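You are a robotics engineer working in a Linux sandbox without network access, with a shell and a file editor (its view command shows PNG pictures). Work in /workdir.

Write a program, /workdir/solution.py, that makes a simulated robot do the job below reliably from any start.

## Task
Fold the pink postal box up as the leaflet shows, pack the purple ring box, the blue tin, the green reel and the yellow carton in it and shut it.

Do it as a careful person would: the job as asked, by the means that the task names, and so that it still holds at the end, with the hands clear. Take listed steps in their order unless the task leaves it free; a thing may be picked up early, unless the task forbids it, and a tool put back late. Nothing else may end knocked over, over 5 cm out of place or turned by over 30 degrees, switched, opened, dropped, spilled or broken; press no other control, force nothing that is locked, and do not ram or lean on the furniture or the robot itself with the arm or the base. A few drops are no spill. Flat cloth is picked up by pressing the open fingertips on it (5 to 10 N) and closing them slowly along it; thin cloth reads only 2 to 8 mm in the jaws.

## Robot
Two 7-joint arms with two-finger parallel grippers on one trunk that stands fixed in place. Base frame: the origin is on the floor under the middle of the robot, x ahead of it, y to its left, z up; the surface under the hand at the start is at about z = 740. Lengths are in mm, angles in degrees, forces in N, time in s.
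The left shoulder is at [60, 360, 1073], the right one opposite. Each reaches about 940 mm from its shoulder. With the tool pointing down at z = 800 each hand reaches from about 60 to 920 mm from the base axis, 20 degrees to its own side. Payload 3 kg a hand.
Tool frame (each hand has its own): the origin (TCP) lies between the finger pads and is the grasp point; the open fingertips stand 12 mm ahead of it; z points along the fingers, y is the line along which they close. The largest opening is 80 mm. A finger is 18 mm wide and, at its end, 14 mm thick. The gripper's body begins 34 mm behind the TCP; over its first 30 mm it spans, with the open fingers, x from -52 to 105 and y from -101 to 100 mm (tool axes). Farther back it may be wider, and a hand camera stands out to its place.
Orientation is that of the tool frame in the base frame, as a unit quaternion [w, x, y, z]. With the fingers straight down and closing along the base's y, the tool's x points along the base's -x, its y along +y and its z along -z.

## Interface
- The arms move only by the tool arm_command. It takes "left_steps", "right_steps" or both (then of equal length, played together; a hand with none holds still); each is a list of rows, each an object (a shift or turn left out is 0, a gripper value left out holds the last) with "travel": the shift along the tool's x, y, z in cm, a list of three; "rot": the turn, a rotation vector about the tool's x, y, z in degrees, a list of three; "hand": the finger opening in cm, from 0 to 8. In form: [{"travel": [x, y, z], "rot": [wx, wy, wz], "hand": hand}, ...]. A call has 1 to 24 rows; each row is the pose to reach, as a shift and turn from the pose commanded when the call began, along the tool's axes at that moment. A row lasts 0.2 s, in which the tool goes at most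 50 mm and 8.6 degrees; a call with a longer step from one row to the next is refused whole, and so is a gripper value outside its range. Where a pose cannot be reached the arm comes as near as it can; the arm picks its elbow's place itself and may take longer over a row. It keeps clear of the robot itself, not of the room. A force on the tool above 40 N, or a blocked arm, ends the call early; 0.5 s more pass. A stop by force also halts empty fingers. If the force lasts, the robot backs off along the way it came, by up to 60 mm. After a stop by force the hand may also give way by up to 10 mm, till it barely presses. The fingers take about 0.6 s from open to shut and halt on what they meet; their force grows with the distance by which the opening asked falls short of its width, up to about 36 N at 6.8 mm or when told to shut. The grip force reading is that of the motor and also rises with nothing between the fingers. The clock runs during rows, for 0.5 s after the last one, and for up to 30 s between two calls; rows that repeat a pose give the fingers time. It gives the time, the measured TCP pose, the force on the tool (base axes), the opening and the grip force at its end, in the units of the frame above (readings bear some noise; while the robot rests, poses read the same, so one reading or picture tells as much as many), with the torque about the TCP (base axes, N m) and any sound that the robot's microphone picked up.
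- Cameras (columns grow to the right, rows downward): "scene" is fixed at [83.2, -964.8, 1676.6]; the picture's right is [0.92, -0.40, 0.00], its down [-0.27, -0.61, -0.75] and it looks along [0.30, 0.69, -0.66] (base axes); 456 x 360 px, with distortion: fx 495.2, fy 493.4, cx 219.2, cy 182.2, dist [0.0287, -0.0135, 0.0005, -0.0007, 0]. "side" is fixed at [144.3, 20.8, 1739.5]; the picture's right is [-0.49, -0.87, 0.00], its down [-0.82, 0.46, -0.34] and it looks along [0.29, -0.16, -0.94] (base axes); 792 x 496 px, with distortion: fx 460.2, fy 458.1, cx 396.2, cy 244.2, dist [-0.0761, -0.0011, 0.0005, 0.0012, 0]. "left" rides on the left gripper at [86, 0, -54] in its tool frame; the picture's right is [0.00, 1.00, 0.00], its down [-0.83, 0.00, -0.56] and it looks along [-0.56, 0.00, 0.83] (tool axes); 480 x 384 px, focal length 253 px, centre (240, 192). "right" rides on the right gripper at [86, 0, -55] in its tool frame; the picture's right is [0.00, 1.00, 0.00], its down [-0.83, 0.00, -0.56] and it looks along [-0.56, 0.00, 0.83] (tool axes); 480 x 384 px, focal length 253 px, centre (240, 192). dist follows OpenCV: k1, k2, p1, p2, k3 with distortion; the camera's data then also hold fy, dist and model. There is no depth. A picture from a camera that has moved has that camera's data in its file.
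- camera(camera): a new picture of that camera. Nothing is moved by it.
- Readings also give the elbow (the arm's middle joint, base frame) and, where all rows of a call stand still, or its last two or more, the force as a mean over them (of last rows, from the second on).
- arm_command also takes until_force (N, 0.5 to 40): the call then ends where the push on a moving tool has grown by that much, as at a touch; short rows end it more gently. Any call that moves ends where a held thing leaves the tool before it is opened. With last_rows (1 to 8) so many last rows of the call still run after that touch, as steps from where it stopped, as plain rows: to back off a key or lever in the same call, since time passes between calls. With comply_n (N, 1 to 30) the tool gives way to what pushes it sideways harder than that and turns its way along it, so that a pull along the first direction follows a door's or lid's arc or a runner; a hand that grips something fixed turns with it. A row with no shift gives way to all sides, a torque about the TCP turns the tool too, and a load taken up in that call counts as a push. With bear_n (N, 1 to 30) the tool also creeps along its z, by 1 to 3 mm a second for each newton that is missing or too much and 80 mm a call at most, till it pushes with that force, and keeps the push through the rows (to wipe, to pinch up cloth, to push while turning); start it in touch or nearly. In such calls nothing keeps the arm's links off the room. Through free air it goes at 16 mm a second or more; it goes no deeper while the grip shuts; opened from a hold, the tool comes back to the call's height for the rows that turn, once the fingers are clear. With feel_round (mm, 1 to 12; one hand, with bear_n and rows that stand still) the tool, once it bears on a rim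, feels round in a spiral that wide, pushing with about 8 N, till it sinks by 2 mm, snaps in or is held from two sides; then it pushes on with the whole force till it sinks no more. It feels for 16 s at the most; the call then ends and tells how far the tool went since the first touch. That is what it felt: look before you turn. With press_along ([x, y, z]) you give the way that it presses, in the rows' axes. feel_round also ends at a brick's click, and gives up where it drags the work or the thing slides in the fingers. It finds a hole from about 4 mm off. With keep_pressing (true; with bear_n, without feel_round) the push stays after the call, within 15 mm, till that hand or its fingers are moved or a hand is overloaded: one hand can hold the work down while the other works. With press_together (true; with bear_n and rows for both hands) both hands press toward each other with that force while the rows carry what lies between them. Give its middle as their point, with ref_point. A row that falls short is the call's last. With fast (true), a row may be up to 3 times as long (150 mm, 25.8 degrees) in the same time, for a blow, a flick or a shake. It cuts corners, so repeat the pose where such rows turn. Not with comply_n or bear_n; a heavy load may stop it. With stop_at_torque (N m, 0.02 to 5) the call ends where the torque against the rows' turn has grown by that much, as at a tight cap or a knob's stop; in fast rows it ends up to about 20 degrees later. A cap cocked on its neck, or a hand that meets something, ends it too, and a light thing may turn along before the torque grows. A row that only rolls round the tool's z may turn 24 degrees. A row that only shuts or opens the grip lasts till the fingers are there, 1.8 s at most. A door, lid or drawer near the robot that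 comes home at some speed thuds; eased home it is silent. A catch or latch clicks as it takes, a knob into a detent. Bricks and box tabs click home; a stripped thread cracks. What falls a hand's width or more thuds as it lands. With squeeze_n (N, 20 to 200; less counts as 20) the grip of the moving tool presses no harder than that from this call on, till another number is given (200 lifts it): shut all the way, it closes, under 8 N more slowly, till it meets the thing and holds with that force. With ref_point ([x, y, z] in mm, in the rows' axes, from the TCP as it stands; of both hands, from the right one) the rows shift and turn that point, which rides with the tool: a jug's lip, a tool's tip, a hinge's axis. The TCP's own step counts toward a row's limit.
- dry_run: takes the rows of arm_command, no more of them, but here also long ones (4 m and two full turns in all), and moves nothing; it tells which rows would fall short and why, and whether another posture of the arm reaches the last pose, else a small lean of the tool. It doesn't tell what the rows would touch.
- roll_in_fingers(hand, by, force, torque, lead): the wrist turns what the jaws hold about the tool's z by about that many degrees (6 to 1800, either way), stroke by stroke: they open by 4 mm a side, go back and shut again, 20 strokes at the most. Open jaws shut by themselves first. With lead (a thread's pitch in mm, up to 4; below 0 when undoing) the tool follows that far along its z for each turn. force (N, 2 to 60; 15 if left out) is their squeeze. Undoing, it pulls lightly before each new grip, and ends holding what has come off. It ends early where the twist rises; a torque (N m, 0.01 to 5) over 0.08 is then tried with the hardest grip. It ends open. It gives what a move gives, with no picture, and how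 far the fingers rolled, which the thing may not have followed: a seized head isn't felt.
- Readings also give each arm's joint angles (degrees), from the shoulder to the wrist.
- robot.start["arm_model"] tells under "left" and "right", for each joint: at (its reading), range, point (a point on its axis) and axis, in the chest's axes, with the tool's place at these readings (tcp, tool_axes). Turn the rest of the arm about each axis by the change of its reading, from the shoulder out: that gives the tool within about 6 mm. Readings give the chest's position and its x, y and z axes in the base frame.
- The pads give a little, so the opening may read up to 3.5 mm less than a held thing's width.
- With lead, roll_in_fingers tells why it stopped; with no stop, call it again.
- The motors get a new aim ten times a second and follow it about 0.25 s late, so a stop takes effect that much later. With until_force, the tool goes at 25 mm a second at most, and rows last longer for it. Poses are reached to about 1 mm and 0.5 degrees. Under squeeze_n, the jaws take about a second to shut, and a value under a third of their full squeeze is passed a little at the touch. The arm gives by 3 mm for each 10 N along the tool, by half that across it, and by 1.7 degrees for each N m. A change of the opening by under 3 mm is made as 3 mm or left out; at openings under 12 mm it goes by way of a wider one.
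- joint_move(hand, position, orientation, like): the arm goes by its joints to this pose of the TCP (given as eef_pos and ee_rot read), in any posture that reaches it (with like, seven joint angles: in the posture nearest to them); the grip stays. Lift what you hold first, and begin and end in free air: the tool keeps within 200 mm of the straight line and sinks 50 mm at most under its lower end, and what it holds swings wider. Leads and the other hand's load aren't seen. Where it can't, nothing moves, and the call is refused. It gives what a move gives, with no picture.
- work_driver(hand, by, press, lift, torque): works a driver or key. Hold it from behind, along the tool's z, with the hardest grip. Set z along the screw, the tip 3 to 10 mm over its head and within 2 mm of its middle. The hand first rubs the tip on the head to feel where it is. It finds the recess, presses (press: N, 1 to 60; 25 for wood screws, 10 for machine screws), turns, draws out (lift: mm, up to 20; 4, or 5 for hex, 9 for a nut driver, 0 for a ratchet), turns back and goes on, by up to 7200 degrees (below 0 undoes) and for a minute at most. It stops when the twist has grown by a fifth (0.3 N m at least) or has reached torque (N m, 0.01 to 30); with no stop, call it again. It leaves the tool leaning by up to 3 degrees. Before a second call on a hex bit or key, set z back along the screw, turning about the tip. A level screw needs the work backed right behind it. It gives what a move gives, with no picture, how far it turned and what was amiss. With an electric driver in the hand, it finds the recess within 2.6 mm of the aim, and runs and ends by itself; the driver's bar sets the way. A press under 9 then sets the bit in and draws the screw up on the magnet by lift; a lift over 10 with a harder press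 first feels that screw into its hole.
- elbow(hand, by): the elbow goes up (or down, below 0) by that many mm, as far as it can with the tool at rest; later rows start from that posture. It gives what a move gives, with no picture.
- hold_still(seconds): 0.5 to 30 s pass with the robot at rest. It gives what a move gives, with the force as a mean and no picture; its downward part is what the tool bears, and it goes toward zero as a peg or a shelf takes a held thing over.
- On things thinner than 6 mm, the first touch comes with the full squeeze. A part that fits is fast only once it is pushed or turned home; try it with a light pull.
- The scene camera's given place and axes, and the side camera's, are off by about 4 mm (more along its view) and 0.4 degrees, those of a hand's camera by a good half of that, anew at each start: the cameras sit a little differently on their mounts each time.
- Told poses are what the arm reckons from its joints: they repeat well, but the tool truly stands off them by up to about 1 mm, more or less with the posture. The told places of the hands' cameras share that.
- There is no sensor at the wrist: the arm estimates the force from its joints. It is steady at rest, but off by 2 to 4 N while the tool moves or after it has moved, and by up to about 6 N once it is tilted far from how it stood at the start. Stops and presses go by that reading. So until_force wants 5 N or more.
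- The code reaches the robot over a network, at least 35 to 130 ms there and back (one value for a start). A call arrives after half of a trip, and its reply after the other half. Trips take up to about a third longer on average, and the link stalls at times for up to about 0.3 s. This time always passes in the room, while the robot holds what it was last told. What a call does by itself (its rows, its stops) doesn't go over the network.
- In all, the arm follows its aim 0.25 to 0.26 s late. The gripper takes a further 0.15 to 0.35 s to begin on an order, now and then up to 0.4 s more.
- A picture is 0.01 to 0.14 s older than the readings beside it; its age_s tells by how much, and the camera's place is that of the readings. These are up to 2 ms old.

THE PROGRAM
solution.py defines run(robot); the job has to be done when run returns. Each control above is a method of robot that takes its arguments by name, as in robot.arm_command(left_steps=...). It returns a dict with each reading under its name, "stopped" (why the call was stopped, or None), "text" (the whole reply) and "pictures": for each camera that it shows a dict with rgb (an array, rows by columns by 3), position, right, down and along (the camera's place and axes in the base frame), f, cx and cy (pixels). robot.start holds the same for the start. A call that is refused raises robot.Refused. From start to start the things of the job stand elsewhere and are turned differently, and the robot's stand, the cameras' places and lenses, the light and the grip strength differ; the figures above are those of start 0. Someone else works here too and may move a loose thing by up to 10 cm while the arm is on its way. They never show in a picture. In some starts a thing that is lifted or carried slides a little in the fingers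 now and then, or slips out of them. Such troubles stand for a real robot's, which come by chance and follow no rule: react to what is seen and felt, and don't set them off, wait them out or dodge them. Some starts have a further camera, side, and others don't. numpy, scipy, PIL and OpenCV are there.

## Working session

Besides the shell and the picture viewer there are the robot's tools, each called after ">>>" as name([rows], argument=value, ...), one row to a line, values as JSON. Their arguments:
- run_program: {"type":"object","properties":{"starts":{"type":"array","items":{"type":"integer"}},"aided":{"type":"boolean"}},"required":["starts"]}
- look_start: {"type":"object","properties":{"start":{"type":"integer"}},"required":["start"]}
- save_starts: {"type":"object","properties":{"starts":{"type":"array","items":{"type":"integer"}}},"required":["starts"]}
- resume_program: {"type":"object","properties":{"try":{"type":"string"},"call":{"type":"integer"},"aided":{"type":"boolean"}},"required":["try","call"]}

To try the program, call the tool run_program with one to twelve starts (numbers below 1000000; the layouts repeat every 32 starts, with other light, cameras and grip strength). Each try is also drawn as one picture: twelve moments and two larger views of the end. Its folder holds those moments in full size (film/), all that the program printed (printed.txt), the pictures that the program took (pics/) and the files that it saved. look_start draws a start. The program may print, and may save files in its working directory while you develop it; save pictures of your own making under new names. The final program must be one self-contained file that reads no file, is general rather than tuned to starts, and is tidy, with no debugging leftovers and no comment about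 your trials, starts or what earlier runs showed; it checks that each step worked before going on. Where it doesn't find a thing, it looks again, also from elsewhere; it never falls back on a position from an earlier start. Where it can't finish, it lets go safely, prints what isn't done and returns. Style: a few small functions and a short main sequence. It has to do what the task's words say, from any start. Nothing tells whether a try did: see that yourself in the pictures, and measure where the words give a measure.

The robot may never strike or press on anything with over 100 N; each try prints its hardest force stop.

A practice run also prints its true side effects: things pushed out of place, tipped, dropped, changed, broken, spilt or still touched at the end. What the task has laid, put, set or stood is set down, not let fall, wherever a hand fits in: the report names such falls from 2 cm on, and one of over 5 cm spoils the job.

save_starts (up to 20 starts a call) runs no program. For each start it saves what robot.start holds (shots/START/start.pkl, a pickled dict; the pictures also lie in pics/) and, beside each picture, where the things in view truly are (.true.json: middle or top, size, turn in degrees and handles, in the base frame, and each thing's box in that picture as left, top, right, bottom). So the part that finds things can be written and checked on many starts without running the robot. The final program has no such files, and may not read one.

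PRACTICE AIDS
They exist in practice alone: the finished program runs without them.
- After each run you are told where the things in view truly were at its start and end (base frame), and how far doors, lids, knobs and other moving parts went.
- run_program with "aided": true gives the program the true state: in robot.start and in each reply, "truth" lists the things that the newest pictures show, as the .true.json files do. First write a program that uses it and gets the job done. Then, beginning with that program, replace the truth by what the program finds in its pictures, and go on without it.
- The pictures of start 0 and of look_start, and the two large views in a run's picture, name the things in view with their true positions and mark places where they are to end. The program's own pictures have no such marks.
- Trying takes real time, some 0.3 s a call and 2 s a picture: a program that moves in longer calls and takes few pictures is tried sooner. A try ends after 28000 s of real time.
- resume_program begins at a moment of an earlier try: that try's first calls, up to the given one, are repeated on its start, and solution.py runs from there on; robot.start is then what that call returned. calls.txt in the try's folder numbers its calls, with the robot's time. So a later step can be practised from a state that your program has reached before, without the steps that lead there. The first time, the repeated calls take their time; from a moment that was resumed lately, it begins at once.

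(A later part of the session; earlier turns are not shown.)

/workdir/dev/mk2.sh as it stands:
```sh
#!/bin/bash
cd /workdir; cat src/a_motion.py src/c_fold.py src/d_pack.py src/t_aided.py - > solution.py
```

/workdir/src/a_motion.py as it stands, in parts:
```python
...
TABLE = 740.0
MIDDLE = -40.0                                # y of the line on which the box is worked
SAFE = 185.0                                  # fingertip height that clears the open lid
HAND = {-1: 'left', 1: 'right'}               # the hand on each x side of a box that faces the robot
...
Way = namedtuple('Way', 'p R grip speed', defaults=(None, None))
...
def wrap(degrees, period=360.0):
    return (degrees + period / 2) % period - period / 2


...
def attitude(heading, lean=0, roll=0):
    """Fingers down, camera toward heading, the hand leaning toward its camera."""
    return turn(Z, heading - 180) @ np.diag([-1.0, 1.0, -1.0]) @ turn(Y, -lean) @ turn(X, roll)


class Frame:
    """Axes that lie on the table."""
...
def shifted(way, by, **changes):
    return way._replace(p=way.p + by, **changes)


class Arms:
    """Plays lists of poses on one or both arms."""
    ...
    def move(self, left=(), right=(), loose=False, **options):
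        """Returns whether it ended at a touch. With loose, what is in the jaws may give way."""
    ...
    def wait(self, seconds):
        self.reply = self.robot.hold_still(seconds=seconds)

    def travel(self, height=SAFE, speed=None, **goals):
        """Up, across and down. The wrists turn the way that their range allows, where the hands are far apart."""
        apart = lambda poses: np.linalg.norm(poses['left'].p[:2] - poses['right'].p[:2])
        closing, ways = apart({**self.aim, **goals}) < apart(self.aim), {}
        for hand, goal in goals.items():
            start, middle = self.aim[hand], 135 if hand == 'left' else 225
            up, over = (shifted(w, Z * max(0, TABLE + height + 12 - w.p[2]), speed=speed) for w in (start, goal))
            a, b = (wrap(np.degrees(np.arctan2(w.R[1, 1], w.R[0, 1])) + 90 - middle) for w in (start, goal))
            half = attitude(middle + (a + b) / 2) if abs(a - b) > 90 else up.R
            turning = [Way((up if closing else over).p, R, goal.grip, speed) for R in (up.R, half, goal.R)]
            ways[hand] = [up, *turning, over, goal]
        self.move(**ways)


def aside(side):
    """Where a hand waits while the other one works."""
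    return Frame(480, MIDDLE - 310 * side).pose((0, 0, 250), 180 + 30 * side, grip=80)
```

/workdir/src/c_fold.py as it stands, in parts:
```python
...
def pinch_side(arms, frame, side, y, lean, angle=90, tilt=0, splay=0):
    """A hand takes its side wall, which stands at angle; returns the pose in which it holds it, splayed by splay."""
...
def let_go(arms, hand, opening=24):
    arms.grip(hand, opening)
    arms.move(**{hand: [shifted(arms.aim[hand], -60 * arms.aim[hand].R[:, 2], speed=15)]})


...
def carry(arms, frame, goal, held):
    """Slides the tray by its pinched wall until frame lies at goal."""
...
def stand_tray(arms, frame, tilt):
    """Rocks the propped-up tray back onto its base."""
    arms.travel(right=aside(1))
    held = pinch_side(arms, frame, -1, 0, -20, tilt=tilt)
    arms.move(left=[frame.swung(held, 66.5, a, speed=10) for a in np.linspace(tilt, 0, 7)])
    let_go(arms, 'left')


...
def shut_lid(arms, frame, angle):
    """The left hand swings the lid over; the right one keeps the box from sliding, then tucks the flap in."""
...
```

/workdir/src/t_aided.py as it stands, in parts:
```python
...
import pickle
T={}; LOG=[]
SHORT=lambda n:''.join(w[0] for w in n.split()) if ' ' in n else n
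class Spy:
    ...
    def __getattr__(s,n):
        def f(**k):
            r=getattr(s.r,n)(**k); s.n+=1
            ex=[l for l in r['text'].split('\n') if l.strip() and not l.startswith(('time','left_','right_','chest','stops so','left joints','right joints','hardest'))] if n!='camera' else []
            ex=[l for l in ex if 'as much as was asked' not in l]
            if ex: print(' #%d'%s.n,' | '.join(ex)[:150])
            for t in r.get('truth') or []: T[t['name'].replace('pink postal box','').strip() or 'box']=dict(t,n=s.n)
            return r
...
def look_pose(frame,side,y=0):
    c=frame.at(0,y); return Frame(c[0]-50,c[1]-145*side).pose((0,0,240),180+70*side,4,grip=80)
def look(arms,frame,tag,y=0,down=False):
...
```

View /workdir/pics/m.png

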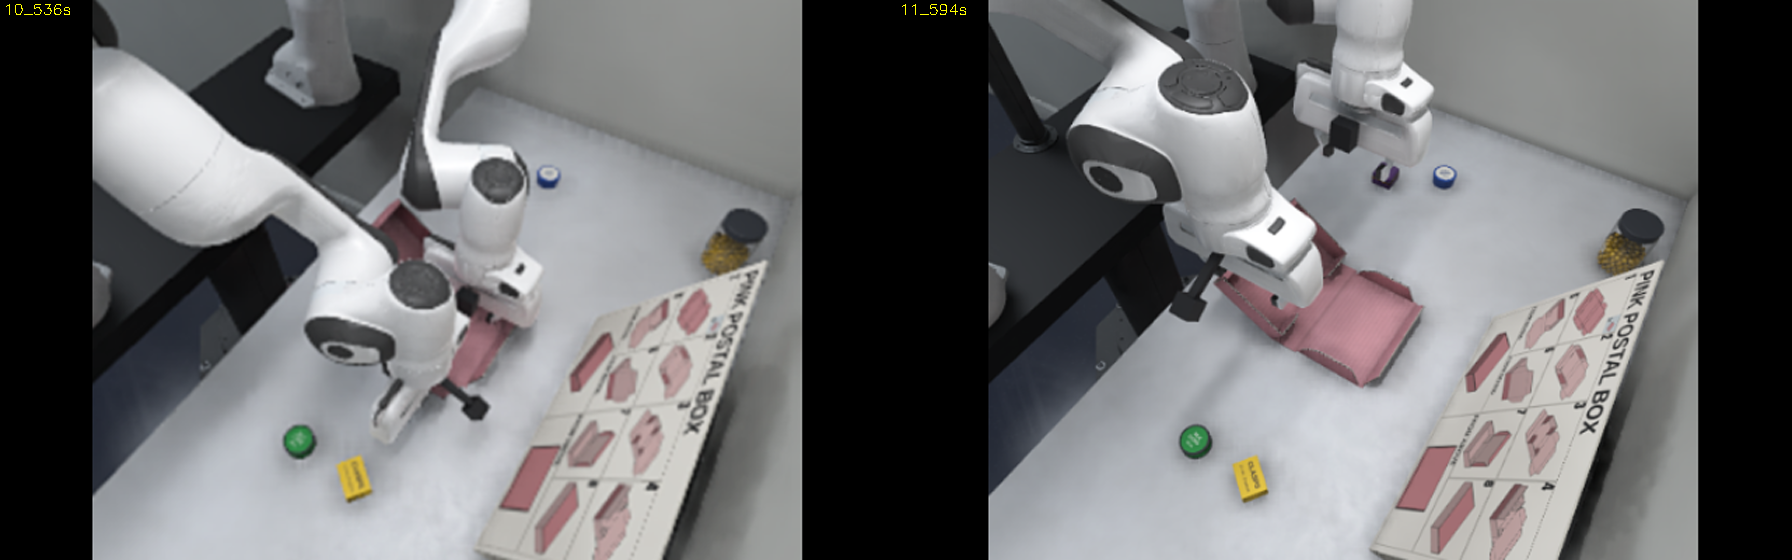

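```bash
cd /workdir; tail -5 runs/069_start16/calls.txt; dev/mk2.sh <<'E'
def run(robot):
    arms=Arms(Spy(robot)); f=Frame(474,-37,-91)
    def p():
        r=arms.reply; print(*[(np.round(r[h+'_eef_pos']).astype(int).tolist(),np.round(r[h+'_joint angles']).astype(int).tolist(),np.round(r[h+'_elbow']).astype(int).tolist()) for h in HAND.values()])
    p(); mv=arms.move
    def fake(left,right):
        rows=arms.rows([dict(left=a,right=b) for a,b in zip(left,right)])
        for row in rows[:11]:
            mv(left=[row['left']],right=[row['right']]); p()
        arms.robot.camera(camera='scene')
    arms.move=fake
    arms.travel(**{HAND[s]:look_pose(f,s,110) for s in HAND})
E
```

```text
222 584.2 s arm_command
223 586.8 s hold_still
224 589.9 s arm_command
225 591.5 s arm_command
226 593.5 s arm_command
```

>>> resume_program(try="069_start16", call=225, aided=true)

```text
start 16: the program crashed; ended at 599 s after 7 calls; force stops 0; side effects: none; picture: runs/070_start16/film.png
truly, at the start (base frame, mm): pink postal box middle [537.0, -146.0, 741.0], turned -94.0 degrees; purple ring box middle [636.0, 58.0, 755.0], turned 116.0 degrees; pink postal box inside top [538.0, -146.0, 743.0], turned -94.0 degrees; blue tin middle [612.0, 184.0, 751.0], turned 28.0 degrees; green reel middle [546.0, -335.0, 750.0], turned -8.0 degrees; yellow carton middle [645.0, -336.0, 751.0], turned -37.0 degrees; pink postal box right front ear middle [438.0, -257.0, 741.0], turned to -0.0 degrees (shut 90.0, open 0.0); pink postal box right side middle [528.0, -264.0, 741.0], turned to 0.0 degrees (shut 90.0, open 0.0); pink postal box front wall middle [448.0, -140.0, 741.0], turned to -0.0 degrees (shut 90.0, open 0.0); pink postal box wall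 top middle [424.0, -138.0, 741.0], turned to -0.0 degrees (shut 90.0, open 0.0); pink postal box inner wall middle [399.0, -136.0, 741.0], turned to 0.0 degrees (shut 90.0, open 0.0); pink postal box right back ear middle [615.0, -270.0, 741.0], turned to 0.0 degrees (shut 90.0, open 0.0); pink postal box left side middle [545.0, -28.0, 741.0], turned to 0.0 degrees (shut 90.0, open 0.0); pink postal box back wall middle [625.0, -153.0, 741.0], turned to -0.0 degrees (shut 90.0, open 0.0); pink postal box left back ear middle [633.0, -35.0, 741.0], turned to 0.0 degrees (shut 90.0, open 0.0); pink postal box left front ear middle [455.0, -22.0, 741.0], turned to -0.0 degrees (shut 90.0, open 0.0)
truly, at the end (base frame, mm): pink postal box middle [487.0, -38.0, 781.0], turned -91.0 degrees; purple ring box middle [520.0, 285.0, 755.0], turned 90.0 degrees; pink postal box inside top [490.0, -38.0, 781.0], turned -91.0 degrees; blue tin middle [620.0, 345.0, 751.0], turned 30.0 degrees; green reel middle [546.0, -335.0, 750.0], turned -8.0 degrees; yellow carton middle [645.0, -336.0, 751.0], turned -37.0 degrees; pink postal box left side middle [501.0, 59.0, 798.0], turned to 90.4 degrees (shut 90.0, open 0.0); pink postal box right side middle [499.0, -135.0, 798.0], turned to 88.9 degrees (shut 90.0, open 0.0); pink postal box wall top middle [461.0, -37.0, 853.0], turned to 84.2 degrees (shut 90.0, open 0.0); pink postal box right front ear middle [448.0, -107.0, 836.0], turned to 89.5 degrees (shut 90.0, open 0.0); pink postal box inner wall middle [452.0, -37.0, 834.0], turned to 94.8 degrees (shut 90.0, open 0.0); pink postal box front wall middle [446.0, -37.0, 837.0], turned to 89.3 degrees (shut 90.0, open 0.0); pink postal box left back ear middle [552.0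, 34.0, 760.0], turned to 88.2 degrees (shut 90.0, open 0.0); pink postal box right back ear middle [551.0, -111.0, 761.0], turned to 88.5 degrees (shut 90.0, open 0.0); pink postal box left lid wing middle [650.0, 52.0, 757.0], turned to 90.7 degrees (shut 90.0, open 0.0); pink postal box right lid wing middle [648.0, -130.0, 757.0], turned to 93.7 degrees (shut 90.0, open 0.0)
truly, parts that move: pink postal box right front ear turns from 90 (shut) to 0 (open) degrees: -0 at the start, -0 to 89.5 on the way, 89.5 at the end; pink postal box right side turns from 90 (shut) to 0 (open) degrees: 0 at the start, 0 to 88.9 on the way, 88.9 at the end; pink postal box front wall turns from 90 (shut) to 0 (open) degrees: -0 at the start, -0 to 89.3 on the way, 89.3 at the end; pink postal box wall top turns from 90 (shut) to 0 (open) degrees: -0 at the start, -0 to 84.2 on the way, 84.2 at the end; pink postal box inner wall turns from 90 (shut) to 0 (open) degrees: 0 at the start, 0 to 94.8 on the way, 94.8 at the end; pink postal box right back ear turns from 90 (shut) to 0 (open) degrees: 0 at the start, 0 to 88.5 on the way, 88.5 at the end; pink postal box left side turns from 90 (shut) to 0 (open) degrees: 0 at the start, 0 to 90.4 on the way, 90.4 at the end; pink postal box back wall turns from 90 (shut) to 0 (open) degrees: -0 at the start, -0 to 36.2 on the way, 36 at the end
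([650, 0, 843], [-14, 59, 55, 93, -50, 52, -34], [362, 368, 1196]) ([656, -181, 831], [18, 32, -1, 111, 2, 36, -74], [287, -288, 1297])
([651, 1, 874], [-16, 57, 58, 94, -49, 55, -35], [356, 373, 1210]) ([656, -181, 866], [18, 28, -1, 112, 2, 40, -74], [271, -293, 1313])
([650, 0, 906], [-17, 54, 60, 94, -46, 57, -36], [349, 375, 1225]) ([655, -181, 902], [18, 24, -1, 111, 1, 44, -74], [257, -298, 1326])
([650, 0, 937], [-18, 52, 62, 93, -44, 60, -36], [341, 375, 1238]) ([655, -180, 938], [18, 21, -1, 110, 1, 48, -73], [243, -303, 1338])
([621, 26, 951], [-26, 47, 67, 103, -43, 58, -35], [321, 405, 1263]) ([625, -181, 952], [18, 16, -1, 117, 0, 48, -72], [216, -309, 1355])
([592, 53, 965], [-35, 42, 72, 112, -41, 56, -36], [294, 429, 1290]) ([595, -182, 966], [19, 10, 0, 122, 0, 47, -71], [188, -317, 1370])
([563, 79, 978], [-45, 38, 79, 120, -38, 54, -37], [264, 450, 1312]) ([564, -184, 979], [19, 4, 0, 128, 0, 48, -70], [160, -325, 1382])
 #7 the left forearm leant on something, up to 36 N | stopped in row 1 (left hand): the arm was blocked (forearm on something outside); the commanded pose
Traceback (most recent call last):
  File "solution.py", line 597, in run
    arms.travel(**{HAND[s]:look_pose(f,s,110) for s in HAND})
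    ~~~~~~~~~~~^^^^^^^^^^^^^^^^^^^^^^^^^^^^^^^^^^^^^^^^^^^^^^
  File "solution.py", line 152, in travel
    self.move(**ways)
    ~~~~~~~~~^^^^^^^^
  File "solution.py", line 594, in fake
    mv(left=[row['left']],right=[row['right']]); p()
    ~~^^^^^^^^^^^^^^^^^^^^^^^^^^^^^^^^^^^^^^^^^
  File "solution.py", line 129, in move
    raise Trouble(stop)
<run_path>.Trouble: stopped in row 1 (left hand): the arm was blocked (forearm on something outside); the commanded pose is now the measured one
```

```bash
cd /workdir
dev/mk2.sh <<'E'
def run(robot):
    arms=Arms(Spy(robot)); f=Frame(474,-37,-91)
    def p():
        r=arms.reply; print(round(r['time'],1),*[(np.round(r[h+'_eef_pos']).astype(int).tolist(),np.round(r[h+'_joint angles']).astype(int).tolist(),np.round(r[h+'_elbow']).astype(int).tolist()) for h in HAND.values()])
    p()
    arms.move(**{h:[shifted(arms.aim[h],90*Z)] for h in HAND.values()}); p()
    arms.reply=arms.robot.elbow(hand='left',by=300); p(); print(arms.reply['text'][-300:])
    arms.robot.camera(camera='scene')
    arms.travel(**{HAND[s]:look_pose(f,s,110) for s in HAND}); p()
    arms.reply=arms.robot.elbow(hand='left',by=300); p()
    arms.reply=arms.robot.elbow(hand='left',by=300); p()
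E
```

```text
(no output)
```

>>> resume_program(try="069_start16", call=225, aided=true)

```text
start 16: the program ran to its end; ended at 599 s after 6 calls; force stops 0; side effects: none; picture: runs/071_start16/film.png
truly, at the start (base frame, mm): pink postal box middle [537.0, -146.0, 741.0], turned -94.0 degrees; purple ring box middle [636.0, 58.0, 755.0], turned 116.0 degrees; pink postal box inside top [538.0, -146.0, 743.0], turned -94.0 degrees; blue tin middle [612.0, 184.0, 751.0], turned 28.0 degrees; green reel middle [546.0, -335.0, 750.0], turned -8.0 degrees; yellow carton middle [645.0, -336.0, 751.0], turned -37.0 degrees; pink postal box right front ear middle [438.0, -257.0, 741.0], turned to -0.0 degrees (shut 90.0, open 0.0); pink postal box right side middle [528.0, -264.0, 741.0], turned to 0.0 degrees (shut 90.0, open 0.0); pink postal box front wall middle [448.0, -140.0, 741.0], turned to -0.0 degrees (shut 90.0, open 0.0); pink postal box wall top middle [424.0, -138.0, 741.0], turned to -0.0 degrees (shut 90.0, open 0.0); pink postal box inner wall middle [399.0, -136.0, 741.0], turned to 0.0 degrees (shut 90.0, open 0.0); pink postal box right back ear middle [615.0, -270.0, 741.0], turned to 0.0 degrees (shut 90.0, open 0.0); pink postal box left side middle [545.0, -28.0, 741.0], turned to 0.0 degrees (shut 90.0, open 0.0); pink postal box back wall middle [625.0, -153.0, 741.0], turned to -0.0 degrees (shut 90.0, open 0.0); pink postal box left back ear middle [633.0, -35.0, 741.0], turned to 0.0 degrees (shut 90.0, open 0.0); pink postal box left front ear middle [455.0, -22.0, 741.0], turned to -0.0 degrees (shut 90.0, open 0.0)
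truly, at the end (base frame, mm): pink postal box middle [487.0, -38.0, 781.0], turned -91.0 degrees; purple ring box middle [520.0, 285.0, 755.0], turned 90.0 degrees; pink postal box inside top [490.0, -38.0, 781.0], turned -91.0 degrees; blue tin middle [620.0, 345.0, 751.0], turned 30.0 degrees; green reel middle [546.0, -335.0, 750.0], turned -8.0 degrees; yellow carton middle [645.0, -336.0, 751.0], turned -37.0 degrees; pink postal box right front ear middle [448.0, -107.0, 836.0], turned to 89.5 degrees (shut 90.0, open 0.0); pink postal box left side middle [501.0, 59.0, 798.0], turned to 90.4 degrees (shut 90.0, open 0.0); pink postal box right side middle [499.0, -135.0, 798.0], turned to 88.9 degrees (shut 90.0, open 0.0); pink postal box wall top middle [461.0, -37.0, 853.0], turned to 84.2 degrees (shut 90.0, open 0.0); pink postal box front wall middle [446.0, -37.0, 837.0], turned to 89.3 degrees (shut 90.0, open 0.0); pink postal box inner wall middle [452.0, -37.0, 834.0], turned to 94.8 degrees (shut 90.0, open 0.0); pink postal box right back ear middle [551.0, -111.0, 761.0], turned to 88.5 degrees (shut 90.0, open 0.0); pink postal box left back ear middle [552.0, 34.0, 760.0], turned to 88.2 degrees (shut 90.0, open 0.0); pink postal box right lid wing middle [648.0, -130.0, 757.0], turned to 93.7 degrees (shut 90.0, open 0.0); pink postal box left lid wing middle [650.0, 52.0, 757.0], turned to 90.7 degrees (shut 90.0, open 0.0)
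truly, parts that move: pink postal box right front ear turns from 90 (shut) to 0 (open) degrees: -0 at the start, -0 to 89.5 on the way, 89.5 at the end; pink postal box right side turns from 90 (shut) to 0 (open) degrees: 0 at the start, 0 to 88.9 on the way, 88.9 at the end; pink postal box front wall turns from 90 (shut) to 0 (open) degrees: -0 at the start, -0 to 89.3 on the way, 89.3 at the end; pink postal box wall top turns from 90 (shut) to 0 (open) degrees: -0 at the start, -0 to 84.2 on the way, 84.2 at the end; pink postal box inner wall turns from 90 (shut) to 0 (open) degrees: 0 at the start, 0 to 94.8 on the way, 94.8 at the end; pink postal box right back ear turns from 90 (shut) to 0 (open) degrees: 0 at the start, 0 to 88.5 on the way, 88.5 at the end; pink postal box left side turns from 90 (shut) to 0 (open) degrees: 0 at the start, 0 to 90.4 on the way, 90.4 at the end; pink postal box back wall turns from 90 (shut) to 0 (open) degrees: -0 at the start, -0 to 36 on the way, 36 at the end
591.5 ([650, 0, 843], [-14, 59, 55, 93, -50, 52, -34], [362, 368, 1196]) ([656, -181, 831], [18, 32, -1, 111, 2, 36, -74], [287, -288, 1297])
592.5 ([650, 0, 933], [-18, 52, 62, 93, -45, 60, -36], [343, 376, 1235]) ([655, -180, 922], [18, 23, -2, 111, 1, 46, -74], [249, -300, 1333])
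 #2 left hand out of reach, approached as far as the arm can: row 1
594.6 ([651, 0, 933], [24, 32, 6, 96, 5, 49, -64], [270, 254, 1299]) ([656, -180, 921], [18, 23, -2, 111, 1, 46, -74], [249, -300, 1333])
right_wrist_torque: [-0.05, 0.23, 0.15]
right_opening: 0.0
right_gripper_force: 16.3
right_joint angles: [18.2, 22.7, -1.6, 110.9, 1.2, 46.1, -73.7]
right_elbow: [248.8, -299.9, 1333.0]
chest position: [-0.1, -0.3, 1073.0]
chest axes: [[1.0, 0.0, 0.0001], [0.0, 1.0, 0.0001], [-0.0001, -0.0001, 1.0]]
597.4 ([533, 107, 992], [20, 2, 7, 129, 4, 46, -45], [145, 317, 1386]) ([534, -184, 994], [19, -2, 0, 135, 4, 46, -53], [124, -337, 1392])
 #5 left hand out of reach, approached as far as the arm can: row 1
598.3 ([533, 107, 992], [20, 2, 7, 129, 4, 46, -45], [145, 317, 1386]) ([534, -184, 993], [19, -2, 0, 134, 4, 46, -53], [125, -337, 1392])
 #6 left hand out of reach, approached as far as the arm can: row 1
599.1 ([533, 107, 992], [20, 2, 7, 129, 4, 46, -45], [145, 317, 1386]) ([534, -184, 994], [19, -2, 0, 134, 4, 46, -53], [125, -337, 1392])
```

```bash
cd /workdir; python3 - <<'E'
s=open('src/a_motion.py').read()
a=s.index('    def travel'); b=s.index('def aside')
s=s[:a]+'''    def travel(self, height=SAFE, speed=None, **goals):
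        """Up, across and down. The wrists turn the way that their range allows, where the hands are far apart."""
        raised = lambda way: shifted(way, Z * max(0, TABLE + height + 12 - way.p[2]), speed=speed)
        for hand in goals:
            if abs(self.reply[hand + '_joint angles'][2]) > 20:      # an elbow that has swung out may meet the wall
                self.move(**{h: [raised(self.aim[h])] for h in goals})
                self.reply = self.robot.elbow(hand=hand, by=300)
        apart = lambda poses: np.linalg.norm(poses['left'].p[:2] - poses['right'].p[:2])
        closing, ways = apart({**self.aim, **goals}) < apart(self.aim), {}
        for hand, goal in goals.items():
            up, over, middle = raised(self.aim[hand]), raised(goal), 135 if hand == 'left' else 225
            a, b = (wrap(np.degrees(np.arctan2(w.R[1, 1], w.R[0, 1])) + 90 - middle) for w in (up, goal))
            half = attitude(middle + (a + b) / 2) if abs(a - b) > 90 else up.R
            turning = [Way((up if closing else over).p, R, goal.grip, speed) for R in (up.R, half, goal.R)]
            ways[hand] = [up, *turning, over, goal]
        self.move(**ways)


'''+s[b:]
open('src/a_motion.py','w').write(s)
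s=open('src/t_aided.py').read()
s=s.replace("""            ex=[l for l in ex if 'as much as was asked' not in l]
""","""            ex=[l for l in ex if 'as much as was asked' not in l and n!='elbow']
            if n!='camera':
                JL.append((s.n,n,r['left_eef_pos'],r['left_joint angles'],r['left_elbow'],r['right_eef_pos'],r['right_joint angles'],r['right_elbow']))
                if r['left_elbow'][1]>410 or r['right_elbow'][1]<-450: print(' #%d'%s.n,'elbows',r['left_elbow'][1],r['right_elbow'][1])
            else: pickle.dump(JL,open('joints.pkl','wb'))
""").replace("T={}; LOG=[]","T={}; LOG=[]; JL=[]")
open('src/t_aided.py','w').write(s)
E
dev/mk2.sh <<'E'
def run(robot):
    arms=Arms(Spy(robot)); f=Frame(474,-37,-91)
    f,A,tilt=look(arms,f,'wing',110)
    stand_tray(arms,f,tilt); f,A,tilt=look(arms,f,'stood',40)
    arms.travel(right=aside(1)); held=pinch_side(arms,f,-1,0,-20); goal=Frame(500,MIDDLE,0); carry(arms,f,goal,held); let_go(arms,'left'); f,A,tilt=look(arms,goal,'turned',40)
    shut_lid(arms,f,A['bw']); f,A,tilt=look(arms,f,'shut',0)
    for k in range(3): arms.wait(10); arms.robot.camera(camera='left'); arms.robot.camera(camera='right'); print([T[n]['now'] for n in ('lid','back wall','lid flap')])
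E
```

```text
(no output)
```

>>> resume_program(try="069_start16", call=225, aided=true)

```text
start 16: the program ran to its end; ended at 716 s after 49 calls; force stops 0; side effects: none; picture: runs/072_start16/film.png
truly, at the start (base frame, mm): pink postal box middle [537.0, -146.0, 741.0], turned -94.0 degrees; purple ring box middle [636.0, 58.0, 755.0], turned 116.0 degrees; pink postal box inside top [538.0, -146.0, 743.0], turned -94.0 degrees; blue tin middle [612.0, 184.0, 751.0], turned 28.0 degrees; green reel middle [546.0, -335.0, 750.0], turned -8.0 degrees; yellow carton middle [645.0, -336.0, 751.0], turned -37.0 degrees; pink postal box right front ear middle [438.0, -257.0, 741.0], turned to -0.0 degrees (shut 90.0, open 0.0); pink postal box right side middle [528.0, -264.0, 741.0], turned to 0.0 degrees (shut 90.0, open 0.0); pink postal box front wall middle [448.0, -140.0, 741.0], turned to -0.0 degrees (shut 90.0, open 0.0); pink postal box wall top middle [424.0, -138.0, 741.0], turned to -0.0 degrees (shut 90.0, open 0.0); pink postal box inner wall middle [399.0, -136.0, 741.0], turned to 0.0 degrees (shut 90.0, open 0.0); pink postal box right back ear middle [615.0, -270.0, 741.0], turned to 0.0 degrees (shut 90.0, open 0.0); pink postal box left side middle [545.0, -28.0, 741.0], turned to 0.0 degrees (shut 90.0, open 0.0); pink postal box back wall middle [625.0, -153.0, 741.0], turned to -0.0 degrees (shut 90.0, open 0.0); pink postal box left back ear middle [633.0, -35.0, 741.0], turned to 0.0 degrees (shut 90.0, open 0.0); pink postal box left front ear middle [455.0, -22.0, 741.0], turned to -0.0 degrees (shut 90.0, open 0.0)
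truly, at the end (base frame, mm): pink postal box middle [502.0, -86.0, 741.0], turned 1.0 degrees; purple ring box middle [520.0, 285.0, 755.0], turned 90.0 degrees; pink postal box inside top [502.0, -84.0, 743.0], turned 1.0 degrees; blue tin middle [620.0, 345.0, 751.0], turned 30.0 degrees; green reel middle [546.0, -335.0, 750.0], turned -8.0 degrees; yellow carton middle [645.0, -336.0, 751.0], turned -37.0 degrees; pink postal box lid flap middle [501.0, -27.0, 911.0], turned to -1.9 degrees (shut 90.0, open 0.0); pink postal box lid middle [501.0, -8.0, 835.0], turned to 53.8 degrees (shut 90.0, open 0.0); pink postal box left lid wing middle [410.0, -25.0, 833.0], turned to 90.6 degrees (shut 90.0, open 0.0); pink postal box wall top middle [503.0, -149.0, 785.0], turned to 83.9 degrees (shut 90.0, open 0.0); pink postal box front wall middle [503.0, -153.0, 763.0], turned to 89.3 degrees (shut 90.0, open 0.0); pink postal box inner wall middle [503.0, -146.0, 764.0], turned to 95.1 degrees (shut 90.0, open 0.0); pink postal box right lid wing middle [593.0, -23.0, 833.0], turned to 93.2 degrees (shut 90.0, open 0.0); pink postal box left side middle [406.0, -87.0, 763.0], turned to 90.0 degrees (shut 90.0, open 0.0); pink postal box left back ear middle [429.0, -23.0, 763.0], turned to 88.9 degrees (shut 90.0, open 0.0); pink postal box back wall middle [501.0, -6.0, 758.0], turned to 50.8 degrees (shut 90.0, open 0.0)
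truly, parts that move: pink postal box right front ear turns from 90 (shut) to 0 (open) degrees: -0 at the start, -0 to 89.5 on the way, 89.5 at the end; pink postal box right side turns from 90 (shut) to 0 (open) degrees: 0 at the start, 0 to 88.9 on the way, 88.9 at the end; pink postal box front wall turns from 90 (shut) to 0 (open) degrees: -0 at the start, -0 to 90.6 on the way, 89.3 at the end; pink postal box wall top turns from 90 (shut) to 0 (open) degrees: -0 at the start, -0 to 84.2 on the way, 83.9 at the end; pink postal box inner wall turns from 90 (shut) to 0 (open) degrees: 0 at the start, 0 to 95.1 on the way, 95.1 at the end; pink postal box right back ear turns from 90 (shut) to 0 (open) degrees: 0 at the start, 0 to 111.8 on the way, 87.9 at the end; pink postal box left side turns from 90 (shut) to 0 (open) degrees: 0 at the start, 0 to 90.4 on the way, 90 at the end; pink postal box back wall turns from 90 (shut) to 0 (open) degrees: -0 at the start, -0 to 91.5 on the way, 50.8 at the end
#5 wing 475 -37 -91 36 bw36 fw89 iw95 lbe88 lf59 llw91 ls90 rbe88 rfe90 rlw94 rs89 wt84
#17 stood 475 -38 -91 0 
#27 turned 500 -41 0 0 
#40 shut 502 -86 1 0 bw51 lf-2 lid54
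[53.8, 50.8, -1.9]
[53.8, 50.8, -1.9]
[53.8, 50.8, -1.9]
```

```bash
cd /workdir; dev/mk2.sh <<'E'
def run(robot):
    arms=Arms(Spy(robot)); f=Frame(500,-41,0); mv=arms.move; k=[0]
    def p():
        arms.robot.camera(camera='scene'); r=arms.reply
        print([round(T[n]['now']) for n in ('back wall','lid','lid flap','right back ear')],T['box']['centre'][1],*[(np.round(r[h+'_eef_pos']-f.origin)[1:].astype(int).tolist(),np.round(r[h+'_force'])[1:].astype(int).tolist()) for h in HAND.values()])
    def fake(left=(),right=(),**o):
        k[0]+=1
        if k[0]==3:
            mv(left=left[:6]); p()
            for w in left[6:]: mv(left=[w]); p()
        elif k[0]==4:
            for w in right: mv(right=[w]); p()
        else: mv(left=left,right=right,**o); p()
    arms.move=fake
    shut_lid(arms,f,36)
E
```

```text
(no output)
```

>>> resume_program(try="072_start16", call=252, aided=true)

```text
start 16: the program crashed; ended at 650 s after 2 calls; force stops 0; side effects: none; picture: runs/073_start16/film.png
truly, at the start (base frame, mm): pink postal box middle [537.0, -146.0, 741.0], turned -94.0 degrees; purple ring box middle [636.0, 58.0, 755.0], turned 116.0 degrees; pink postal box inside top [538.0, -146.0, 743.0], turned -94.0 degrees; blue tin middle [612.0, 184.0, 751.0], turned 28.0 degrees; green reel middle [546.0, -335.0, 750.0], turned -8.0 degrees; yellow carton middle [645.0, -336.0, 751.0], turned -37.0 degrees; pink postal box right front ear middle [438.0, -257.0, 741.0], turned to -0.0 degrees (shut 90.0, open 0.0); pink postal box right side middle [528.0, -264.0, 741.0], turned to 0.0 degrees (shut 90.0, open 0.0); pink postal box front wall middle [448.0, -140.0, 741.0], turned to -0.0 degrees (shut 90.0, open 0.0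); pink postal box wall top middle [424.0, -138.0, 741.0], turned to -0.0 degrees (shut 90.0, open 0.0); pink postal box inner wall middle [399.0, -136.0, 741.0], turned to 0.0 degrees (shut 90.0, open 0.0); pink postal box right back ear middle [615.0, -270.0, 741.0], turned to 0.0 degrees (shut 90.0, open 0.0); pink postal box left side middle [545.0, -28.0, 741.0], turned to 0.0 degrees (shut 90.0, open 0.0); pink postal box back wall middle [625.0, -153.0, 741.0], turned to -0.0 degrees (shut 90.0, open 0.0); pink postal box left back ear middle [633.0, -35.0, 741.0], turned to 0.0 degrees (shut 90.0, open 0.0); pink postal box left front ear middle [455.0, -22.0, 741.0], turned to -0.0 degrees (shut 90.0, open 0.0)
truly, at the end (base frame, mm): pink postal box middle [500.0, -41.0, 741.0], turned 0.0 degrees; purple ring box middle [520.0, 285.0, 755.0], turned 90.0 degrees; pink postal box inside top [500.0, -39.0, 743.0], turned 0.0 degrees; blue tin middle [620.0, 345.0, 751.0], turned 30.0 degrees; green reel middle [546.0, -335.0, 750.0], turned -8.0 degrees; yellow carton middle [645.0, -336.0, 751.0], turned -37.0 degrees; pink postal box wall top middle [501.0, -104.0, 785.0], turned to 84.2 degrees (shut 90.0, open 0.0); pink postal box lid flap middle [499.0, 161.0, 853.0], turned to 58.5 degrees (shut 90.0, open 0.0); pink postal box front wall middle [501.0, -108.0, 763.0], turned to 89.3 degrees (shut 90.0, open 0.0); pink postal box lid middle [500.0, 112.0, 801.0], turned to -0.0 degrees (shut 90.0, open 0.0); pink postal box right lid wing middle [591.0, 105.0, 816.0], turned to 93.6 degrees (shut 90.0, open 0.0); pink postal box left lid wing middle [408.0, 105.0, 816.0], turned to 90.7 degrees (shut 90.0, open 0.0); pink postal box left side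 middle [404.0, -41.0, 763.0], turned to 90.2 degrees (shut 90.0, open 0.0); pink postal box right side middle [597.0, -40.0, 763.0], turned to 88.9 degrees (shut 90.0, open 0.0); pink postal box back wall middle [500.0, 44.0, 754.0], turned to 34.6 degrees (shut 90.0, open 0.0); pink postal box left back ear middle [428.0, 23.0, 763.0], turned to 88.2 degrees (shut 90.0, open 0.0)
truly, parts that move: pink postal box right front ear turns from 90 (shut) to 0 (open) degrees: -0 at the start, -0 to -0 on the way, -0 at the end; pink postal box right side turns from 90 (shut) to 0 (open) degrees: 0 at the start, 0 to 88.9 on the way, 88.9 at the end; pink postal box front wall turns from 90 (shut) to 0 (open) degrees: -0 at the start, -0 to 89.3 on the way, 89.3 at the end; pink postal box wall top turns from 90 (shut) to 0 (open) degrees: -0 at the start, -0 to 84.2 on the way, 84.2 at the end; pink postal box inner wall turns from 90 (shut) to 0 (open) degrees: 0 at the start, 0 to 94.8 on the way, 94.8 at the end; pink postal box right back ear turns from 90 (shut) to 0 (open) degrees: 0 at the start, 0 to 88.5 on the way, 88.5 at the end; pink postal box left side turns from 90 (shut) to 0 (open) degrees: 0 at the start, 0 to 90.4 on the way, 90.2 at the end; pink postal box back wall turns from 90 (shut) to 0 (open) degrees: -0 at the start, -0 to 36 on the way, 34.6 at the end
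Traceback (most recent call last):
  File "solution.py", line 608, in run
    shut_lid(arms,f,36)
    ~~~~~~~~^^^^^^^^^^^
  File "solution.py", line 422, in shut_lid
    arms.travel(left=shifted(swing[0], 25 * frame.R[:, 1], speed=25), right=front(-85, 60, None))
    ~~~~~~~~~~~^^^^^^^^^^^^^^^^^^^^^^^^^^^^^^^^^^^^^^^^^^^^^^^^^^^^^^^^^^^^^^^^^^^^^^^^^^^^^^^^^^
  File "solution.py", line 156, in travel
    self.move(**ways)
    ~~~~~~~~~^^^^^^^^
  File "solution.py", line 606, in fake
    else: mv(left=left,right=right,**o); p()
                                         ~^^
  File "solution.py", line 598, in p
    print([round(T[n]['now']) for n in ('back wall','lid','lid flap','right back ear')],T['box']['centre'][1],*[(np.round(r[h+'_eef_pos']-f.origin)[1:].astype(int).tolist(),np.round(r[h+'_force'])[1:].astype(int).tolist()) for h in HAND.values()])
                 ~^^^
KeyError: 'right back ear'
```

```bash
cd /workdir; cat >> src/t_aided.py <<'E'
def ang(*names): return [round(T[n]['now']) if n in T and T[n]['n']>=max(t['n'] for t in T.values())-2 else None for n in names]
E
sed -i "s/print(\[round(T\[n\]\['now'\]) for n in ('back wall','lid','lid flap','right back ear')\]/print(ang('back wall','lid','lid flap','right back ear')/" solution.py; tail -1 src/t_aided.py >> solution.py; sed -i "s/arms.robot.camera(camera='scene'); r=arms.reply/arms.robot.camera(camera='scene'); arms.robot.camera(camera='right'); r=arms.reply/" solution.py; tail -18 solution.py
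```

```text
    d=np.cumsum(a[:3]); y=-66.5-(np.cos(np.radians(d))*(43.5,6.5,44.5)).sum(); z=1.5+(np.sin(np.radians(d))*(43.5,6.5,44.5)).sum(); r=arms.reply
    print(tag,np.round(a).astype(int) if not np.isnan(a).any() else a,'tab %.1f %.1f'%(y,z),np.round(((r[hand+'_eef_pos']-f.origin)@f.R)[1:]-(0,12),1),np.round((r[hand+'_force']@f.R)[1:]),r[hand+'_opening'],r[hand+'_gripper_force'])
def run(robot):
    arms=Arms(Spy(robot)); f=Frame(500,-41,0); mv=arms.move; k=[0]
    def p():
        arms.robot.camera(camera='scene'); arms.robot.camera(camera='right'); r=arms.reply
        print(ang('back wall','lid','lid flap','right back ear'),T['box']['centre'][1],*[(np.round(r[h+'_eef_pos']-f.origin)[1:].astype(int).tolist(),np.round(r[h+'_force'])[1:].astype(int).tolist()) for h in HAND.values()])
    def fake(left=(),right=(),**o):
        k[0]+=1
        if k[0]==3:
            mv(left=left[:6]); p()
            for w in left[6:]: mv(left=[w]); p()
        elif k[0]==4:
            for w in right: mv(right=[w]); p()
        else: mv(left=left,right=right,**o); p()
    arms.move=fake
    shut_lid(arms,f,36)
def ang(*names): return [round(T[n]['now']) if n in T and T[n]['n']>=max(t['n'] for t in T.values())-2 else None for n in names]
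```

>>> resume_program(try="072_start16", call=252, aided=true)

```text
start 16: the program ran to its end; ended at 687 s after 52 calls; force stops 0; side effects: postal flap is still touched; picture: runs/074_start16/film.png
truly, at the start (base frame, mm): pink postal box middle [537.0, -146.0, 741.0], turned -94.0 degrees; purple ring box middle [636.0, 58.0, 755.0], turned 116.0 degrees; pink postal box inside top [538.0, -146.0, 743.0], turned -94.0 degrees; blue tin middle [612.0, 184.0, 751.0], turned 28.0 degrees; green reel middle [546.0, -335.0, 750.0], turned -8.0 degrees; yellow carton middle [645.0, -336.0, 751.0], turned -37.0 degrees; pink postal box right front ear middle [438.0, -257.0, 741.0], turned to -0.0 degrees (shut 90.0, open 0.0); pink postal box right side middle [528.0, -264.0, 741.0], turned to 0.0 degrees (shut 90.0, open 0.0); pink postal box front wall middle [448.0, -140.0, 741.0], turned to -0.0 degrees (shut 90.0, open 0.0); pink postal box wall top middle [424.0, -138.0, 741.0], turned to -0.0 degrees (shut 90.0, open 0.0); pink postal box inner wall middle [399.0, -136.0, 741.0], turned to 0.0 degrees (shut 90.0, open 0.0); pink postal box right back ear middle [615.0, -270.0, 741.0], turned to 0.0 degrees (shut 90.0, open 0.0); pink postal box left side middle [545.0, -28.0, 741.0], turned to 0.0 degrees (shut 90.0, open 0.0); pink postal box back wall middle [625.0, -153.0, 741.0], turned to -0.0 degrees (shut 90.0, open 0.0); pink postal box left back ear middle [633.0, -35.0, 741.0], turned to 0.0 degrees (shut 90.0, open 0.0); pink postal box left front ear middle [455.0, -22.0, 741.0], turned to -0.0 degrees (shut 90.0, open 0.0)
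truly, at the end (base frame, mm): pink postal box middle [499.0, -106.0, 741.0], turned 0.0 degrees; purple ring box middle [520.0, 285.0, 755.0], turned 90.0 degrees; pink postal box inside top [499.0, -105.0, 743.0], turned 0.0 degrees; blue tin middle [620.0, 345.0, 751.0], turned 30.0 degrees; green reel middle [546.0, -335.0, 750.0], turned -8.0 degrees; yellow carton middle [645.0, -336.0, 751.0], turned -37.0 degrees; pink postal box lid middle [499.0, -39.0, 834.0], turned to 56.3 degrees (shut 90.0, open 0.0); pink postal box lid flap middle [499.0, -70.0, 907.0], turned to 1.9 degrees (shut 90.0, open 0.0); pink postal box wall top middle [500.0, -170.0, 785.0], turned to 83.7 degrees (shut 90.0, open 0.0); pink postal box front wall middle [500.0, -173.0, 763.0], turned to 89.3 degrees (shut 90.0, open 0.0); pink postal box inner wall middle [500.0, -166.0, 764.0], turned to 95.2 degrees (shut 90.0, open 0.0); pink postal box right lid wing middle [590.0, -55.0, 831.0], turned to 93.2 degrees (shut 90.0, open 0.0); pink postal box back wall middle [499.0, -28.0, 759.0], turned to 56.1 degrees (shut 90.0, open 0.0); pink postal box left lid wing middle [407.0, -55.0, 831.0], turned to 90.6 degrees (shut 90.0, open 0.0); pink postal box right back ear middle [572.0, -42.0, 763.0], turned to 88.0 degrees (shut 90.0, open 0.0); pink postal box left back ear middle [427.0, -43.0, 763.0], turned to 88.9 degrees (shut 90.0, open 0.0)
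truly, parts that move: pink postal box right front ear turns from 90 (shut) to 0 (open) degrees: -0 at the start, -0 to -0 on the way, -0 at the end; pink postal box right side turns from 90 (shut) to 0 (open) degrees: 0 at the start, 0 to 88.9 on the way, 88.9 at the end; pink postal box front wall turns from 90 (shut) to 0 (open) degrees: -0 at the start, -0 to 90.6 on the way, 89.3 at the end; pink postal box wall top turns from 90 (shut) to 0 (open) degrees: -0 at the start, -0 to 84.2 on the way, 83.7 at the end; pink postal box inner wall turns from 90 (shut) to 0 (open) degrees: 0 at the start, 0 to 95.3 on the way, 95.2 at the end; pink postal box right back ear turns from 90 (shut) to 0 (open) degrees: 0 at the start, 0 to 118 on the way, 88 at the end; pink postal box left side turns from 90 (shut) to 0 (open) degrees: 0 at the start, 0 to 90.2 on the way, 90.2 at the end; pink postal box back wall turns from 90 (shut) to 0 (open) degrees: -0 at the start, -0 to 91.8 on the way, 56.1 at the end
[35, 0, 58, None] -41.0 ([238, 83], [-1, 1]) ([-100, 64], [3, 2])
[None, 0, 58, None] -41.0 ([237, 83], [-1, 1]) ([-84, 42], [3, 2])
[75, 5, 58, 88] -36.0 ([80, 153], [-1, 0]) ([-84, 42], [2, 2])
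[88, 6, 58, 89] -37.0 ([57, 137], [0, 1]) ([-84, 42], [1, 1])
[91, 22, 58, 93] -36.0 ([43, 122], [4, 4]) ([-86, 42], [-2, 0])
[92, 43, 50, 112] -42.0 ([36, 104], [12, 10]) ([-90, 40], [-9, -1])
[92, 48, 30, 118] -48.0 ([32, 96], [22, 8]) ([-94, 40], [-19, -2])
[92, 57, 21, 110] -46.0 ([22, 87], [15, 20]) ([-86, 42], [-12, 2])
[92, 61, 2, 110] -46.0 ([19, 83], [7, 4]) ([-87, 42], [-5, 2])
[91, 62, 23, 96] -49.0 ([17, 83], [-1, 3]) ([-101, 46], [4, 3])
[91, 63, 23, 91] -49.0 ([17, 82], [-2, 3]) ([-101, 80], [1, 3])
[91, 63, 23, 90] -49.0 ([17, 82], [-2, 3]) ([-83, 80], [1, 2])
[88, 64, 13, 89] -48.0 ([20, 83], [6, 6]) ([-69, 78], [-7, 4])
[85, 79, -21, 89] -47.0 ([15, 72], [2, 4]) ([-70, 65], [-2, 4])
[87, 77, 0, 89] -46.0 ([14, 72], [1, 4]) ([-185, 94], [3, 3])
[88, 90, -10, 90] -46.0 ([10, 60], [3, 22]) ([-185, 94], [3, 3])
[56, 56, 2, 88] -106.0 ([11, 118], [-1, -1]) ([-185, 94], [3, 2])
```

```bash
cd /workdir; ls runs/074_start16/pics/*scene.png | tail -17 | head -17 | tr '\n' ' '; python3 - <<'E'
import glob,cv2,numpy as np
fs=sorted(glob.glob('/workdir/runs/074_start16/pics/*scene.png'))[-17:]
ims=[cv2.resize(cv2.imread(f)[60:260,110:310],None,fx=2.5,fy=2.5,interpolation=cv2.INTER_CUBIC) for f in fs[4:10]]
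fr=sorted(glob.glob('/workdir/runs/074_start16/pics/*right.png'))[-17:]
ir=[cv2.resize(cv2.imread(f),(500,400)) for f in fr[4:7]]
cv2.imwrite('/workdir/pics/m.png',np.vstack([np.hstack(ims[:3]),np.hstack(ims[3:]),np.hstack(ir)]))
E
```

```text
runs/074_start16/pics/306_scene.png runs/074_start16/pics/309_scene.png runs/074_start16/pics/312_scene.png runs/074_start16/pics/315_scene.png runs/074_start16/pics/318_scene.png runs/074_start16/pics/321_scene.png runs/074_start16/pics/324_scene.png runs/074_start16/pics/327_scene.png runs/074_start16/pics/330_scene.png runs/074_start16/pics/333_scene.png runs/074_start16/pics/336_scene.png runs/074_start16/pics/339_scene.png runs/074_start16/pics/342_scene.png runs/074_start16/pics/345_scene.png runs/074_start16/pics/348_scene.png runs/074_start16/pics/351_scene.png runs/074_start16/pics/355_scene.png 
```

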